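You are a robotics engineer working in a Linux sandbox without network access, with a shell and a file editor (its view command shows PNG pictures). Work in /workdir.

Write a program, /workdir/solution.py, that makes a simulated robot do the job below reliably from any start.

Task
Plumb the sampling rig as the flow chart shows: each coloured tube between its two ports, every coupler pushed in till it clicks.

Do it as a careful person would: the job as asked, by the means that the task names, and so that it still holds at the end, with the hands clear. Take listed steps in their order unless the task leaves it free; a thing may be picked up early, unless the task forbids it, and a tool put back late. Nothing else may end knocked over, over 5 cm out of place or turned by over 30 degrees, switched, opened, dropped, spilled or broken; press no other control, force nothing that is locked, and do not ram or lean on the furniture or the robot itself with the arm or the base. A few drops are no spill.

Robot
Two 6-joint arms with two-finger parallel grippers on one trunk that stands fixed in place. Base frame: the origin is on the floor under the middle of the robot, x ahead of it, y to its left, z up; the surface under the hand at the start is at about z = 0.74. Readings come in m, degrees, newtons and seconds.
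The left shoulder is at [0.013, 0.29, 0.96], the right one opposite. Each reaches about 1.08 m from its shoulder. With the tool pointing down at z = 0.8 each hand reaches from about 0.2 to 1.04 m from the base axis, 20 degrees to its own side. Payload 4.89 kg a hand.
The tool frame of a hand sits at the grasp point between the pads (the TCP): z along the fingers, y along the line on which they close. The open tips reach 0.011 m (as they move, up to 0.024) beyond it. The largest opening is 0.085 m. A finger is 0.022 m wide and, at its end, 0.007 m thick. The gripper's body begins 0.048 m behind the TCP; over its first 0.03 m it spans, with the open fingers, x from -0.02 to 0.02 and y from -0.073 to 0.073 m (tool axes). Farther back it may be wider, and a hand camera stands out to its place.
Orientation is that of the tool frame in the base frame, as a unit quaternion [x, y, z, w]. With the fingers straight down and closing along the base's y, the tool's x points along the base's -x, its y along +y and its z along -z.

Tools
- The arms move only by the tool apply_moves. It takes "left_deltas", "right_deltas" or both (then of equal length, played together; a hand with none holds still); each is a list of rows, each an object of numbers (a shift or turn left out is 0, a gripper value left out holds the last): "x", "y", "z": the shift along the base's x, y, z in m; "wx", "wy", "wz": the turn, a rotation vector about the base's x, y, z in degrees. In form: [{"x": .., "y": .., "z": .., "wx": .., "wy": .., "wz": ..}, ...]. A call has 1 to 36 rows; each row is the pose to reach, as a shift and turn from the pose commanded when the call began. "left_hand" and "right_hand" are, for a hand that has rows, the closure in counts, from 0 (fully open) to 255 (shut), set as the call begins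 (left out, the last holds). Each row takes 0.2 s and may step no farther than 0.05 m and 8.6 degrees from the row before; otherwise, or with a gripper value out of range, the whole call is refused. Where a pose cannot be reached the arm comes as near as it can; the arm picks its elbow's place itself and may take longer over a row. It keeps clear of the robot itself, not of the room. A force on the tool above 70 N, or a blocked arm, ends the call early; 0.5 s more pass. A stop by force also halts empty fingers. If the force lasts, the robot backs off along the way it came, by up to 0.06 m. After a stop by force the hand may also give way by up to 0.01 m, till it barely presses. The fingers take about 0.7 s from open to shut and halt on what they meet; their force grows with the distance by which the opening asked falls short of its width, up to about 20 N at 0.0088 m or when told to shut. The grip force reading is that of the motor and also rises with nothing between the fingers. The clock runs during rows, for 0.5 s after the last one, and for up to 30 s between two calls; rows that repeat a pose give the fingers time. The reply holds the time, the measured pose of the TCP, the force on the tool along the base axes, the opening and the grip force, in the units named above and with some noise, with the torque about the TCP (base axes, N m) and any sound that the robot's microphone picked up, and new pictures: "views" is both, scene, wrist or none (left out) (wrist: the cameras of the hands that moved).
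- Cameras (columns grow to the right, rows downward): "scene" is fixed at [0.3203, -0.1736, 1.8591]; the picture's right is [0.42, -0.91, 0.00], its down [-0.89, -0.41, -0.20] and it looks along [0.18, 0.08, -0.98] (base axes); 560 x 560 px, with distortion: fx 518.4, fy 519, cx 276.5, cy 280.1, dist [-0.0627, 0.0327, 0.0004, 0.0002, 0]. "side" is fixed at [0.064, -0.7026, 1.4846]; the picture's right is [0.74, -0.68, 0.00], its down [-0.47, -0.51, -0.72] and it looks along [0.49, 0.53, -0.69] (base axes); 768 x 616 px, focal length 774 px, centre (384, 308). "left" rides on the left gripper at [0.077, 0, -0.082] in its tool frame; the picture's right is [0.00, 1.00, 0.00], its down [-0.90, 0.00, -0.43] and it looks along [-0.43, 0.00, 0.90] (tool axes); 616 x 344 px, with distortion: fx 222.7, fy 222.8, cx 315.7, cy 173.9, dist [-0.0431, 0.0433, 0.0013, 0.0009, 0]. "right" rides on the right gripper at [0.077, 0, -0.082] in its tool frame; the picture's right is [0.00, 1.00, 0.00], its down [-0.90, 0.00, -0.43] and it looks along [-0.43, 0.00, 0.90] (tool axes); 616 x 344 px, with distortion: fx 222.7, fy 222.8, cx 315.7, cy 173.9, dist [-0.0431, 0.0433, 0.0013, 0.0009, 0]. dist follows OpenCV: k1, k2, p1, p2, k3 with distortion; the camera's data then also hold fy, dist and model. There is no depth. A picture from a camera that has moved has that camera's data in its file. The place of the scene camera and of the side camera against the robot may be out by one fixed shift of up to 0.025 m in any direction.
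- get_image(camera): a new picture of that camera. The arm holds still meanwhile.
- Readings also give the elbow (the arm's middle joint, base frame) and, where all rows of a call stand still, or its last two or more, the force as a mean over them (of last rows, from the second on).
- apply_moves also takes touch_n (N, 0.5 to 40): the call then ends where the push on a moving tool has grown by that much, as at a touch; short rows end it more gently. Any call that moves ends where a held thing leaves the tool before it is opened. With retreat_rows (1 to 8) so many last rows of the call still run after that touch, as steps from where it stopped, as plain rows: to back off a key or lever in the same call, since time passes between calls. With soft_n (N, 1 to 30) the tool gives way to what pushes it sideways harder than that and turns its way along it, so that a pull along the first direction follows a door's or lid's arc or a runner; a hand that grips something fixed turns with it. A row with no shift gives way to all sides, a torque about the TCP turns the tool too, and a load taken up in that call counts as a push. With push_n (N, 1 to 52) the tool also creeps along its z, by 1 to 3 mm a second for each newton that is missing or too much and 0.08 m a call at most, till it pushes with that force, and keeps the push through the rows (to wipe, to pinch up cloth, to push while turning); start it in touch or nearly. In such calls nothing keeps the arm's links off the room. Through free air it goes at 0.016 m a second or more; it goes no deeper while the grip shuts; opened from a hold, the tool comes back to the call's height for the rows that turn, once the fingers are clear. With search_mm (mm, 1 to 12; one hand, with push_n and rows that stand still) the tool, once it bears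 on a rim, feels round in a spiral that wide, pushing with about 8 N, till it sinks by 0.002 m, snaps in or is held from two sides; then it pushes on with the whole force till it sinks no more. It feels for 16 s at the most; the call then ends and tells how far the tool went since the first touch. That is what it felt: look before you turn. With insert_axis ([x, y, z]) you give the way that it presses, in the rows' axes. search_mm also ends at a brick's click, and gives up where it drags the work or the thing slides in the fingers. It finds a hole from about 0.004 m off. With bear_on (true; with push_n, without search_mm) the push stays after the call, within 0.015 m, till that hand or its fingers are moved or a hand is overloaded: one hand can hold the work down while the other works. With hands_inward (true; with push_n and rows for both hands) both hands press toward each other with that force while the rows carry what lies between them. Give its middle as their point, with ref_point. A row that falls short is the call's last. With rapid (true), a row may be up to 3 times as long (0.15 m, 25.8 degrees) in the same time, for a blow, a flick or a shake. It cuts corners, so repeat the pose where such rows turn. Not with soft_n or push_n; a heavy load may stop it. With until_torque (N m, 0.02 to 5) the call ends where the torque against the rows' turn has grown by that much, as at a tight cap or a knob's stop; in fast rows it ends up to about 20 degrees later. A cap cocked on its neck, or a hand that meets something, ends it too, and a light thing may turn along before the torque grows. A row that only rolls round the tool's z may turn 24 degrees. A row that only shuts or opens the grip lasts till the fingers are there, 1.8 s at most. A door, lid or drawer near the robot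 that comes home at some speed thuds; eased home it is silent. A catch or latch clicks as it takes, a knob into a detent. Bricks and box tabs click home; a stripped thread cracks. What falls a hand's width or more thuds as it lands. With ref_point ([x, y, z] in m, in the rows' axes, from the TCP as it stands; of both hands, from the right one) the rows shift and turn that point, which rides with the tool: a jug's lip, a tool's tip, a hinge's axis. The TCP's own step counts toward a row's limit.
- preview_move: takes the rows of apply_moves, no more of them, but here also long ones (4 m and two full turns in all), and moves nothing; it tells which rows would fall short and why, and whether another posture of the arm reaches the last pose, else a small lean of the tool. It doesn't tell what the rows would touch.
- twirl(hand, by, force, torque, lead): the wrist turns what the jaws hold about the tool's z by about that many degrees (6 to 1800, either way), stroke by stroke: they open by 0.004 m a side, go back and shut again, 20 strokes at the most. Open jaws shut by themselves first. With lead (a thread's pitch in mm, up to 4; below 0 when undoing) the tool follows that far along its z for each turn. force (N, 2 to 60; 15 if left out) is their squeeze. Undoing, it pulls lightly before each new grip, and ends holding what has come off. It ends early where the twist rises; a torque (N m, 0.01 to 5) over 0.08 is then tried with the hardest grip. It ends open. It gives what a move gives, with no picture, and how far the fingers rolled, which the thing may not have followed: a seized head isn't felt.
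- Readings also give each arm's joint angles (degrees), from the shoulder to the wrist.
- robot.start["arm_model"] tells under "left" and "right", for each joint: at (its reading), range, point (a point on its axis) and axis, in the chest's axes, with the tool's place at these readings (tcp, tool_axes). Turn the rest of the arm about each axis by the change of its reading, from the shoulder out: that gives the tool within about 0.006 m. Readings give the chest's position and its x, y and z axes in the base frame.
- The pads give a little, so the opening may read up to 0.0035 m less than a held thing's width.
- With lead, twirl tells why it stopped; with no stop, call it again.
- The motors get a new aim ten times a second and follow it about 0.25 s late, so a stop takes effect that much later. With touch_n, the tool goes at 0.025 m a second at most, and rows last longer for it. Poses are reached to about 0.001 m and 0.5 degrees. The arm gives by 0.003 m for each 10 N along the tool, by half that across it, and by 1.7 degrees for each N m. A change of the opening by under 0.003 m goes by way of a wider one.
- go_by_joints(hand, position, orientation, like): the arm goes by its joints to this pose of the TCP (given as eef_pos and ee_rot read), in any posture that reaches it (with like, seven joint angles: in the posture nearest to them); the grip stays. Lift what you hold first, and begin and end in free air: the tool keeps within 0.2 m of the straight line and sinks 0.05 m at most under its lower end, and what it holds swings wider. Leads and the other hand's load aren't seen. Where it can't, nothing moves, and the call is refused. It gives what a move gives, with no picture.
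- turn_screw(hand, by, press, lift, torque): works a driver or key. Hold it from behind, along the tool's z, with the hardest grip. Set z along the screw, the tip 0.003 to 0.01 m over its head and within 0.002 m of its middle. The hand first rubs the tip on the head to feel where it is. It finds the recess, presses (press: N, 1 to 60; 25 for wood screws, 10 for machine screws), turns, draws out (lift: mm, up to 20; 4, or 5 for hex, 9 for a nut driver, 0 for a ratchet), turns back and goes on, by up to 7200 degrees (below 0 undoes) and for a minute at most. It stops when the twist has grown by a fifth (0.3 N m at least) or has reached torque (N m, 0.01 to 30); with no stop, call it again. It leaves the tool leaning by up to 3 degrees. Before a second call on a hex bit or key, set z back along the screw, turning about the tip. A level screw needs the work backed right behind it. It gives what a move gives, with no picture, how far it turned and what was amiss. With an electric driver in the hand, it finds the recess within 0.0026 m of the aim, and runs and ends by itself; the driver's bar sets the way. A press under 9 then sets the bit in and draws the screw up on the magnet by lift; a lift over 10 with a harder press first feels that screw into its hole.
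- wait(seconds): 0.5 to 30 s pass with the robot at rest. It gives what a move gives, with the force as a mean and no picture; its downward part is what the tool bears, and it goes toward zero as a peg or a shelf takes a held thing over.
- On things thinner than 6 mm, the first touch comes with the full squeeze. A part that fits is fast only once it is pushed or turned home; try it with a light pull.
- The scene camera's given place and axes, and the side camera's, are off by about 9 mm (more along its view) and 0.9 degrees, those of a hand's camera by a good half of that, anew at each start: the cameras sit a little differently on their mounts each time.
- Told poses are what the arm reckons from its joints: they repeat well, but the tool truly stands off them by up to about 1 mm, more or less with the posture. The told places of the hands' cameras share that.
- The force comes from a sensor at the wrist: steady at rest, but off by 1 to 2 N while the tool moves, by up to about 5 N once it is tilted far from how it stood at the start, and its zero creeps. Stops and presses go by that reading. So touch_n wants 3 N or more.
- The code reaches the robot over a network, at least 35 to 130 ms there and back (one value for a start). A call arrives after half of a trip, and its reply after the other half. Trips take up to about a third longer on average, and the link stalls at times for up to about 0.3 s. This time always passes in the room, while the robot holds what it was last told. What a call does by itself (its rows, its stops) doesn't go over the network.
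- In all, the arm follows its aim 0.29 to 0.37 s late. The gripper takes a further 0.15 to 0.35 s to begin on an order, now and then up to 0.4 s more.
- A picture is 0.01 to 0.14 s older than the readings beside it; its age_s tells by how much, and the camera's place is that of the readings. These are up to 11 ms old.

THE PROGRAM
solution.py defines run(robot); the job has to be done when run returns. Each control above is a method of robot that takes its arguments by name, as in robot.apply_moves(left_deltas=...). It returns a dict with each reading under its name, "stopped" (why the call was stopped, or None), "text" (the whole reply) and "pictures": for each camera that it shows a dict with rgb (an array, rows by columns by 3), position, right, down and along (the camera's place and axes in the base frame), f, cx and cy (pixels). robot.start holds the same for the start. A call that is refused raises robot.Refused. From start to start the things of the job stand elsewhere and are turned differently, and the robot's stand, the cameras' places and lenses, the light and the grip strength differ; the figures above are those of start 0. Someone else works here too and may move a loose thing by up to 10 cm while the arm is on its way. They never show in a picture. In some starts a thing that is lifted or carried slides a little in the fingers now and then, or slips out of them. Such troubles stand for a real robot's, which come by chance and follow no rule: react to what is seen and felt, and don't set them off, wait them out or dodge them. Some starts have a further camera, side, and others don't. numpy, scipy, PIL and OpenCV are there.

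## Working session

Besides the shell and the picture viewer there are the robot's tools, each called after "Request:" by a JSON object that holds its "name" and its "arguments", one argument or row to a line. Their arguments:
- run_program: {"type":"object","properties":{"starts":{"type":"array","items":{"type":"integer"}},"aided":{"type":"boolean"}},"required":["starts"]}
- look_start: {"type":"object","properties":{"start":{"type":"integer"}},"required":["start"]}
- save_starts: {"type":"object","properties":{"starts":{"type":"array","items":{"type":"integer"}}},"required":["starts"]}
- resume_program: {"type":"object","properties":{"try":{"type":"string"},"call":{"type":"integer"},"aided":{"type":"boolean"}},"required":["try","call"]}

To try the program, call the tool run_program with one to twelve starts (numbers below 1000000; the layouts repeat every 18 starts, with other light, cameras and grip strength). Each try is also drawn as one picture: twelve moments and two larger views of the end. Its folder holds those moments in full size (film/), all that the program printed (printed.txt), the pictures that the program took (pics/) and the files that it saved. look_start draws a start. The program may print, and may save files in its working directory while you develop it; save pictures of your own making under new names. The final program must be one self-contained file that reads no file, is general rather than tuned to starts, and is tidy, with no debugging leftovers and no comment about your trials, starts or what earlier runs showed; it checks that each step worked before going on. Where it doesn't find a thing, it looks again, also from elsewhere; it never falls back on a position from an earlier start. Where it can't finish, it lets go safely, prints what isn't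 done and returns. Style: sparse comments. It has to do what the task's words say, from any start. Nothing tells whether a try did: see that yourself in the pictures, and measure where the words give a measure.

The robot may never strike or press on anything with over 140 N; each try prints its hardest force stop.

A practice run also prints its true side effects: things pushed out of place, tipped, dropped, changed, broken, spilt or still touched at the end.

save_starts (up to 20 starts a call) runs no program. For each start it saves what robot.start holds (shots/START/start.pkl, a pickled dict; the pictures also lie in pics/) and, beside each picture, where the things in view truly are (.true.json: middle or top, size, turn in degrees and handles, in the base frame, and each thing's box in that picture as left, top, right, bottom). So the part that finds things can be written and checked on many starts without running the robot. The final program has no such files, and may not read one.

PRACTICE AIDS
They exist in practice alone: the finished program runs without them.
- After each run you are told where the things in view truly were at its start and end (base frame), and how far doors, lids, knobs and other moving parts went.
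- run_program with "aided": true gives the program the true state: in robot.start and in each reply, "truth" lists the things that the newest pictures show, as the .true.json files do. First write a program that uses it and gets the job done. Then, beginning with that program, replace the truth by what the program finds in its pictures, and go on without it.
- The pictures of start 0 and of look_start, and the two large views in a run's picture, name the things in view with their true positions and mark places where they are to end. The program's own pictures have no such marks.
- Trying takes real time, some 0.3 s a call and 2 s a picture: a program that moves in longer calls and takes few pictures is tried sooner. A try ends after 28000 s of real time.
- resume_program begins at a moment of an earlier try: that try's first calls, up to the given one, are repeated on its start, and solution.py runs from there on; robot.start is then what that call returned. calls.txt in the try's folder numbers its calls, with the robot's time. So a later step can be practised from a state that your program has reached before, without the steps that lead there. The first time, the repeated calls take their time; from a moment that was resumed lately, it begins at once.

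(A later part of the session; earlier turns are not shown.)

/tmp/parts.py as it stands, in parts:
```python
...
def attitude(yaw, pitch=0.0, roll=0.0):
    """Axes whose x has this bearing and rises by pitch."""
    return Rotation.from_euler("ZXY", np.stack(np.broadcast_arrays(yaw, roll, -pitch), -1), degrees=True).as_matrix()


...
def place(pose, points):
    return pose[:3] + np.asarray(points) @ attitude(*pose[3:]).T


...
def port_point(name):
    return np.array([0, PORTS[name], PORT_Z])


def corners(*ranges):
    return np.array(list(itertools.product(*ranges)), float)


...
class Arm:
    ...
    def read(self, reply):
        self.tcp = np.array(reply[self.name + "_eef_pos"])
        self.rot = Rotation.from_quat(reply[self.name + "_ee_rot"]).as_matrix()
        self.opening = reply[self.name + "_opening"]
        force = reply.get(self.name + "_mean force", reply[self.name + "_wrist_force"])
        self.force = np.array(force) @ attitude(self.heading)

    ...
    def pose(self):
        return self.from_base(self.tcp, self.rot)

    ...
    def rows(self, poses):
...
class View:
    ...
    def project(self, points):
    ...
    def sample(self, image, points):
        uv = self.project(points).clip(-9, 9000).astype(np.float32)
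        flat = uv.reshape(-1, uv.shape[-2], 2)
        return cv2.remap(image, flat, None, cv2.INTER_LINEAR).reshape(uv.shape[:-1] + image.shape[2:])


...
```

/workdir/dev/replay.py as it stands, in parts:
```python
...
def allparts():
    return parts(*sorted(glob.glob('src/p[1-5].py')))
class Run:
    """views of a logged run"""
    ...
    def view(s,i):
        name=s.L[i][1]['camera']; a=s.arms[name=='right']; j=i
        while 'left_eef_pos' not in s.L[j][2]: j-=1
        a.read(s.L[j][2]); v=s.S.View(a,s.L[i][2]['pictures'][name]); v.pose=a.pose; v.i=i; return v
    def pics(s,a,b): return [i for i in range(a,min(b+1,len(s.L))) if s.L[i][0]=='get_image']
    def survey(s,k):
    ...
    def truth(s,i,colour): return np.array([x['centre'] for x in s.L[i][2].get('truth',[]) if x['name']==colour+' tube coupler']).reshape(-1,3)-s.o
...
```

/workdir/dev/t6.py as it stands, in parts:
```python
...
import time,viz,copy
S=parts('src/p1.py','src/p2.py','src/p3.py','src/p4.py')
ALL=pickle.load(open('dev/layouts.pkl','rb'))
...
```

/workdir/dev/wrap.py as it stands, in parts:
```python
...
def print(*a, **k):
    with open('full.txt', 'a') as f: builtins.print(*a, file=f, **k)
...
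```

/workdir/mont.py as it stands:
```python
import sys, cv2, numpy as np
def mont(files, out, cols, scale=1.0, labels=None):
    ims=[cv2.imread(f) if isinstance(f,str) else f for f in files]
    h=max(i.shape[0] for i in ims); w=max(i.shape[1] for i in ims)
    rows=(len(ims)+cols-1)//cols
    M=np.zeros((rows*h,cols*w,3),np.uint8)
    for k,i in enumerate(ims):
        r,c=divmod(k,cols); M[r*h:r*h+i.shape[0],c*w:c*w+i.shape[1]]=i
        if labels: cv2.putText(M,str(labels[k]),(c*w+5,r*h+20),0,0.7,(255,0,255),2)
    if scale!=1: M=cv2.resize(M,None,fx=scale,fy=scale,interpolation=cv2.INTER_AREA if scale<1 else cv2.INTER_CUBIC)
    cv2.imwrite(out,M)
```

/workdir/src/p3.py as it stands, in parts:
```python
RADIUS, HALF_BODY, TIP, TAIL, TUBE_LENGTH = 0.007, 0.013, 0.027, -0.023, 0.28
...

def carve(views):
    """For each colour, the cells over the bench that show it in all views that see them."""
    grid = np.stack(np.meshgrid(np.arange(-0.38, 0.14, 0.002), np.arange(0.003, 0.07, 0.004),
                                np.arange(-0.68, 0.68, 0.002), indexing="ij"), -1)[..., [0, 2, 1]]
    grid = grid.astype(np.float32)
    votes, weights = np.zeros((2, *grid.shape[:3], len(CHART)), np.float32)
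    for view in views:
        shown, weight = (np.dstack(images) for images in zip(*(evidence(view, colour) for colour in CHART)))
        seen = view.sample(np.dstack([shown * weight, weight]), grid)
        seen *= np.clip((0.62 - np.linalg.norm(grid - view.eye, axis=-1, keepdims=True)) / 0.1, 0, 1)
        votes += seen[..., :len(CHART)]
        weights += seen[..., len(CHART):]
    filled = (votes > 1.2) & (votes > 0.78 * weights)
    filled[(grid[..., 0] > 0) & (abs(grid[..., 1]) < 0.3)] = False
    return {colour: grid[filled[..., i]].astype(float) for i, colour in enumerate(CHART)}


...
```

View /workdir/v/b.png

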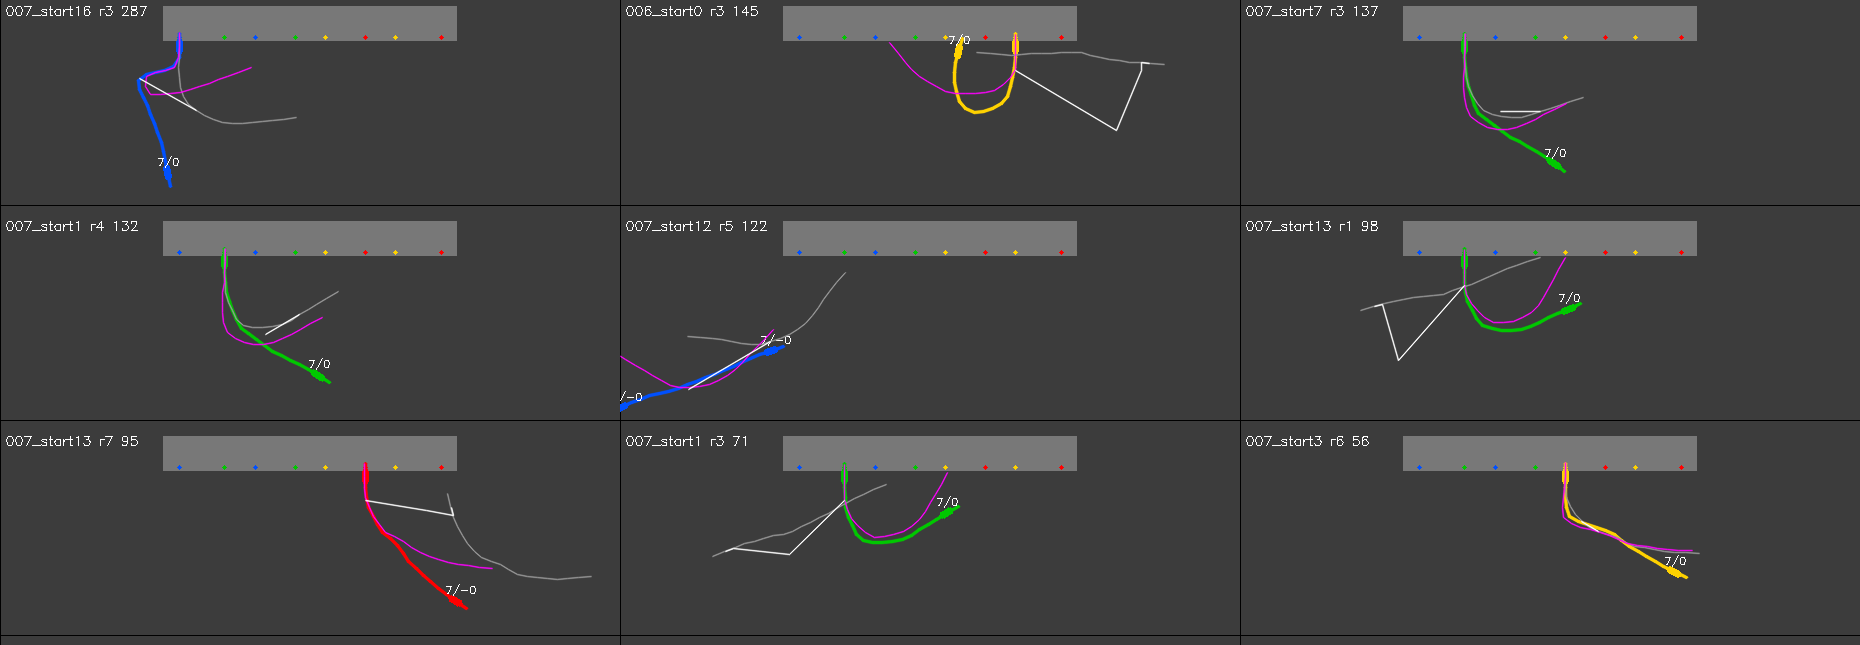

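View /workdir/v/a.png

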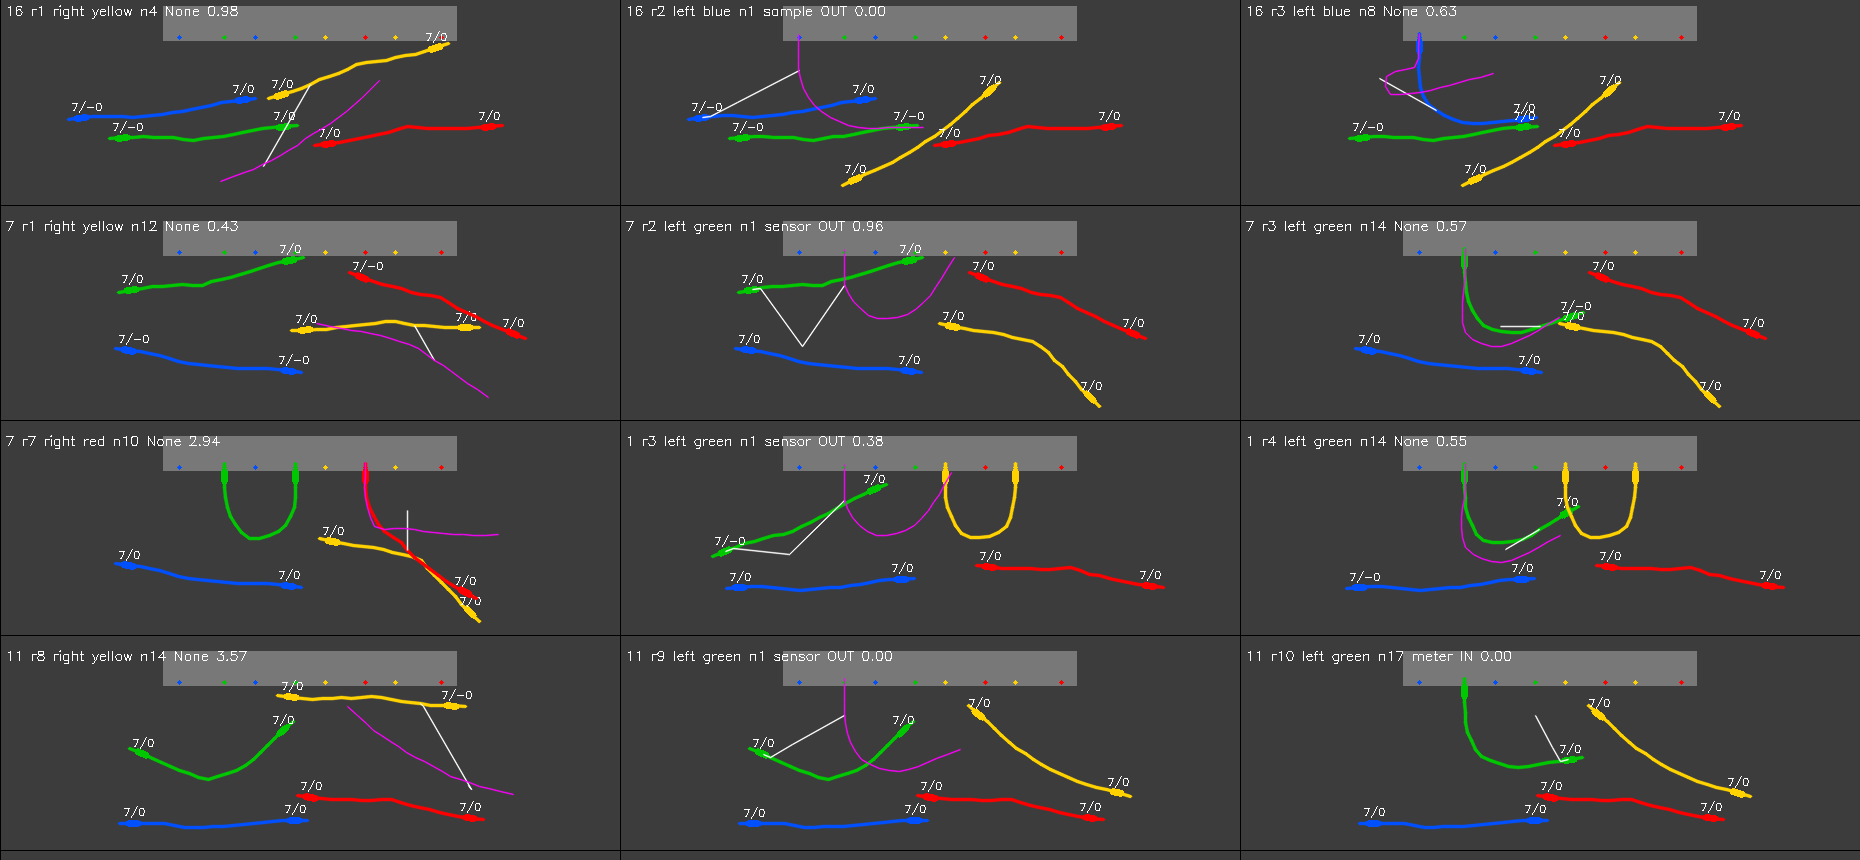

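```bash
cd /workdir && cat > dev/t9.py <<'E'
from replay import *
S=allparts(); ims=[];lab=[]; DATA=[]
for run in sorted(glob.glob(sys.argv[1])):
    R=Run(S,run); prev=None
    for i in R.pics(0,9999):
        name=R.L[i][1]['camera']; j=i
        while 'left_eef_pos' not in R.L[j][2]: j-=1
        if R.L[j][2][name+'_opening']>0.02: continue
        v=R.view(i); k=max(k for k in range(len(R.R)) if R.R[k]['n']<i); col=R.R[k]['move']['tube']
        tr=np.vstack([R.truth(i,col),R.truth(j,col)])+R.o
        a=v.arm; rel=((tr-a.origin)@S.attitude(a.heading)-v.pose[:3])@S.attitude(v.pose[3],v.pose[4]-15) if len(tr) else np.full((1,3),np.nan)
        rel=rel[np.linalg.norm(rel,axis=1).argmin()]*1e3
        c=v.project(v.pose[:3]).astype(int); im=cv2.resize(v.rgb[c[1]-55:c[1]+35,c[0]-30:c[0]+30,::-1],None,fx=3,fy=3,interpolation=cv2.INTER_CUBIC)
        if prev and prev[0]==k:
            d=abs(v.colour[col]-prev[3].colour[col])[c[1]-25:c[1]+30,c[0]-5:c[0]+6].mean()
            if np.linalg.norm(rel-prev[1])>1.6 or d>0.09:
                print(run,i,prev[1].round(1),rel.round(1),d.round(2)); ims+=[prev[2],im]; lab+=[run[14:],i]
        prev=(k,rel,im,v)
if ims: mont(ims[:30],'v/a.png',10,labels=lab)
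E
python dev/t9.py 'runs/007*'; grep -h "close" runs/007*/full.txt | awk '{print $NF}' | sort -n | tail -4;  grep -c "fall short" runs/007*/full.txt; grep -h "short" runs/007*/full.txt | cut -c1-200 | head -4; grep SEARCH runs/007*/full.txt;  grep "left the" runs/007*/full.txt
```

```text
runs/007_start12 185 [ 7.3  0.  -5.1] [ 7.5  0.2 -5.3] 0.12
runs/007_start12 196 [ 7.5  0.2 -5.3] [ -4.   -0.1 -13. ] 0.63
runs/007_start13 237 [3.9 0.3 0.2] [5.5 0.4 0.7] 0.03
runs/007_start3 69 [5.2 0.4 0.2] [3.6 0.4 0. ] 0.09
runs/007_start3 214 [ 4.  -0.8  0.3] [4.5 0.7 0.7] 0.09
runs/007_start3 353 [ 3.2 -0.4  0.5] [ 3.3 -0.3  0.7] 0.09
runs/007_start7 68 [ 4.9  0.6 -0.4] [ 4.  -0.4 -0.3] 0.17
runs/007_start7 240 [ 4.1  0.3 -0.5] [ 4.   0.  -0.2] 0.09
runs/007_start7 324 [4.1 0.4 0.1] [ 3.2  0.6 -0. ] 0.13
runs/007_start8 68 [4.3 0.4 1.5] [ 4.   0.4 -2.2] 0.18
0.019
0.02
0.022
0.025
runs/007_start1/full.txt:0
runs/007_start11/full.txt:0
runs/007_start12/full.txt:4
runs/007_start13/full.txt:0
runs/007_start16/full.txt:0
runs/007_start3/full.txt:0
runs/007_start7/full.txt:8
runs/007_start8/full.txt:0
   #143 t=None left hand would fall short: row 7, 8, 9 (row 7: the arm would meet the robot's body; short by 0.053 m and 0.0 degrees; no clear posture reaches the la
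   #144 t=None right hand would fall short: row 10, 11, 12 (row 10: the arm would meet the other arm; short by 0.033 m and 0.0 degrees; no clear posture reaches the 
   #145 t=None left hand would fall short: row 9 (row 9: the arm would meet the robot's body; short by 0.07 m and 0.0 degrees; no clear posture reaches the last pose
   #146 t=None right hand would fall short: row 12 (row 12: the arm would meet the other arm; short by 0.011 m and 0.0 degrees; no clear posture reaches the last pos
runs/007_start1/full.txt:  SEARCH [14.4 -0.4  1.1 -0.1 -3.1  0.2] [-7.2 -1.6  2.2]
runs/007_start12/full.txt:  SEARCH [14.7 -0.2  1.4 -0.6 -2.6 -0.5] [-7.3 -0.6  1.1]
runs/007_start12/full.txt:  SEARCH [ 0.   5.3  2.9 -0.  -0.6  1.5] [-8.4  0.5  0.6]
runs/007_start7/full.txt:  SEARCH [14.8  0.6  1.8 -0.1 -3.4  0.1] [-6.2  1.4  2.1]
runs/007_start8/full.txt:  SEARCH [14.7 -0.7  3.5  0.8 -2.6  1.2] [-7.4  1.6  0.7]
runs/007_start8/full.txt:  SEARCH [14.1 -0.1  1.5 -0.4 -2.9 -1.6] [-6.8 -1.3  0.8]
```

View /workdir/v/a.png

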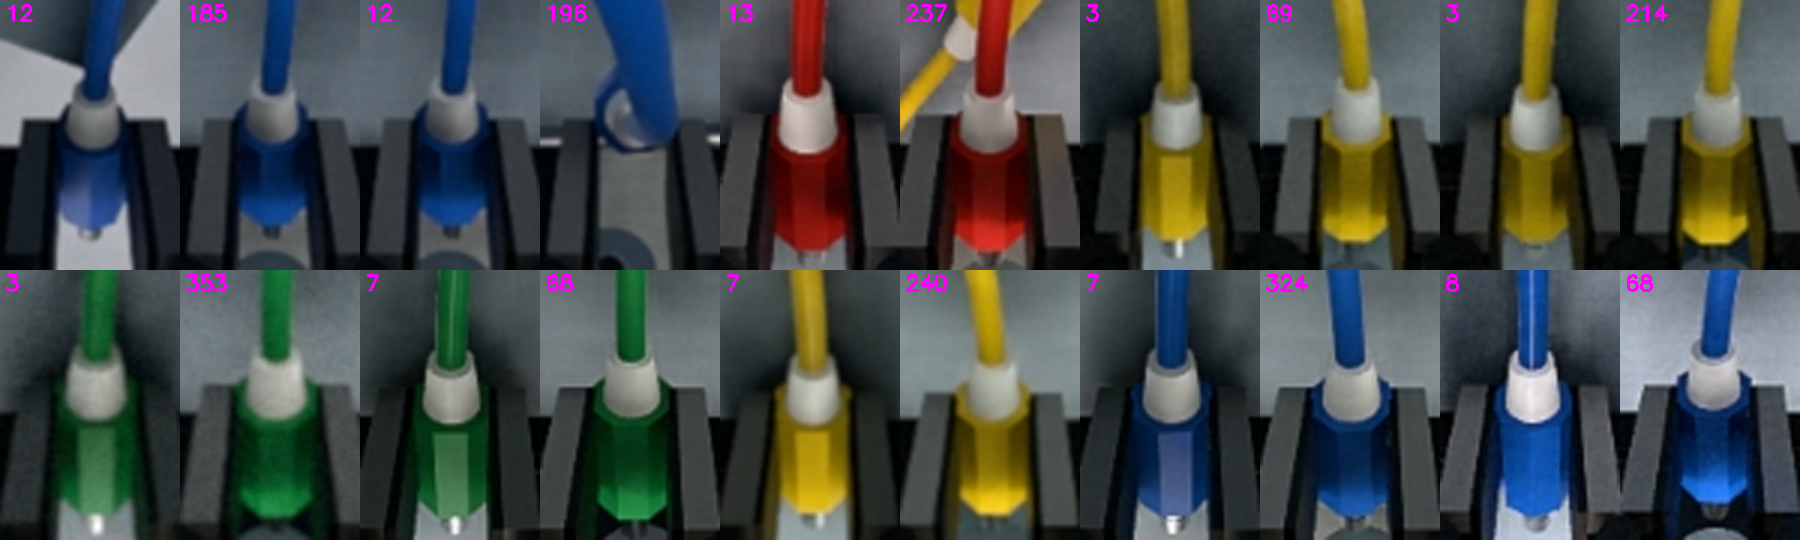

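```bash
cd /workdir && python - <<'E'
s=open('src/p3.py').read()
s=s.replace('''def carve(views):''','''def fit_held(view, colour, usual):
    """How far above its usual place a held coupler sits, its pitch, and the share of mismatch along its top."""
    span = np.linspace(-0.045, 0.04, 171)
    strip = corners(span, (-0.0012, 0, 0.0012), (0,)).reshape(-1, 3, 3)
    shown = view.sample(view.colour[colour], place(usual, strip)).mean(1)
    gain = np.cumsum(2 * shown - 1)
    rise, pitch = corners(np.arange(-0.012, 0.008, 0.0001), np.radians(np.arange(-30, 30, 0.5))).T
    eye = (view.eye - usual[:3]) @ attitude(*usual[3:])
    error = shown.sum()
    for x, z, sign in ((TAIL, 0.0025, -1), (-HALF_BODY, 0.0051, 1), (HALF_BODY, RADIUS, -1)):
        x, z = x * np.cos(pitch) - z * np.sin(pitch), rise + x * np.sin(pitch) + z * np.cos(pitch)
        error = error + sign * np.interp(eye[0] + (x - eye[0]) * eye[2] / (eye[2] - z), span, gain)
    best = error.argmin()
    return rise[best], np.degrees(pitch[best]), error[best] / len(span)


def carve(views):''')
open('src/p3.py','w').write(s)
E
cat > dev/t10.py <<'E'
from replay import *
S=allparts(); A=[]
for run in sorted(glob.glob(sys.argv[1])):
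    R=Run(S,run); rows=[]
    for i in R.pics(0,9999):
        name=R.L[i][1]['camera']; j=i
        while 'left_eef_pos' not in R.L[j][2]: j-=1
        if R.L[j][2][name+'_opening']>0.02: continue
        v=R.view(i); k=max(k for k in range(len(R.R)) if R.R[k]['n']<i); col=R.R[k]['move']['tube']
        if abs(v.pose[0]+0.049)>0.006 or v.pose[2]<0.03: continue
        level=v.pose-15*S.LEAN; usual=np.r_[S.place(level,0.002*S.X),level[3:]]
        r,p,e=S.fit_held(v,col,usual); seat=[np.nan]*2
        for q in range(i+1,min(i+9,len(R.L))):
            if R.L[q][0]=='get_image': break
            if 'snap' in str(R.L[q][2].get('heard')): v.arm.read(R.L[q][2]); seat=(S.place(v.arm.pose-15*S.LEAN,0.02*S.X)-S.port_point(R.R[k]['move']['port']))[1:]*1e3; break
        rows.append([r*1e3,p,e,r*1e3+27*np.sin(np.radians(p)),*seat,list(S.CHART).index(col)])
    print(run[5:],' '.join('%s%.1f/%.0f>%.1f'%('bgyr'[r[6]],r[3],r[1],-r[5]) for r in rows)); A+=rows
A=np.array(A); A=A[np.isfinite(A[:,5])]; np.set_printoptions(suppress=True); print('rise pitch err tip seatY seatZ');print(A.mean(0).round(2),A.std(0).round(2),abs(A).max(0).round(2))
for L in (0,7,14,27): d=A[:,0]+L*np.sin(np.radians(A[:,1]))+A[:,5]; print(L,d.mean().round(2),d.std().round(2))
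for c in range(4): print(c,np.median(A[A[:,6]==c],axis=0).round(2))
E
python dev/t10.py 'runs/00[67]*'
```

```text
006_start0 g1.2/2>-0.8 g1.7/2>-0.4 y3.0/6>0.2 y3.7/6>nan y1.6/30>nan y1.1/2>-0.4 r2.0/2>0.1 r1.9/3>-0.1 b1.8/2>-0.5 b1.7/3>0.5
006_start4 r2.2/4>-0.3 r2.0/4>-0.6 y2.5/4>-0.9 y2.6/4>-0.1 g1.7/2>-0.2 g0.3/3>-0.9 b0.3/2>-0.4 b1.1/3>-0.2
007_start1 y3.0/4>0.3 y3.1/4>0.5 g3.0/4>-0.1 g1.6/4>-0.7 r2.1/4>-0.1 r2.5/4>-0.0 b1.4/4>-0.1 b2.5/4>0.2
007_start11 g3.0/4>0.3 g3.1/4>0.7 b1.6/2>-0.3 b1.9/2>-0.5 r1.5/3>-0.4 r2.4/4>-0.1 y1.7/3>-0.4 y2.1/2>0.3
007_start12 y2.3/4>-0.4 y3.5/5>1.0 r1.7/4>-0.5 r1.6/3>-0.2 b-3.9/-2>nan b-24.0/-30>nan g2.7/4>1.2 g2.1/4>0.7 b4.6/6>0.4 b1.9/2>-0.0
007_start13 g2.1/4>0.2 g1.8/4>-0.2 b1.6/3>-0.1 b2.4/3>0.6 r2.7/2>-0.1 r2.5/3>0.2
007_start16 b1.8/3>0.6 b1.6/4>-0.2 y2.8/4>0.1 y2.5/4>-0.4 r3.4/4>0.2 r2.0/3>-0.5
007_start3 y3.1/7>0.7 y3.9/6>0.5 b2.6/5>-0.3 b1.7/3>0.1 g2.1/4>-0.2 g1.4/3>-0.6
007_start7 g3.8/6>0.7 g2.0/4>0.3 r1.6/3>0.2 r2.0/4>0.1 y3.6/6>0.9 y2.8/4>0.3 b0.7/3>-0.6 b1.1/2>0.1
007_start8 b1.2/2>-0.2 b-0.8/3>-2.6 r2.5/6>0.2 r2.4/6>-0.1 y3.0/4>0.1 y1.9/3>-0.5 g1.6/3>-0.3 g2.8/4>0.4
rise pitch err tip seatY seatZ
[ 0.42  3.66  0.03  2.14 -0.01  0.05  1.46] [0.64 1.13 0.02 0.86 0.35 0.54 1.13] [2.2  7.   0.1  4.59 0.87 2.6  3.  ]
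0 0.47 0.53
7 0.91 0.5
14 1.36 0.51
27 2.19 0.61
0 [ 0.25  3.    0.02  1.66 -0.02  0.13  0.  ]
1 [ 0.5   3.5   0.02  2.07 -0.08  0.12  1.  ]
2 [ 0.75  4.    0.03  2.85  0.07 -0.15  2.  ]
3 [0.25 3.5  0.05 2.05 0.   0.07 3.  ]
```

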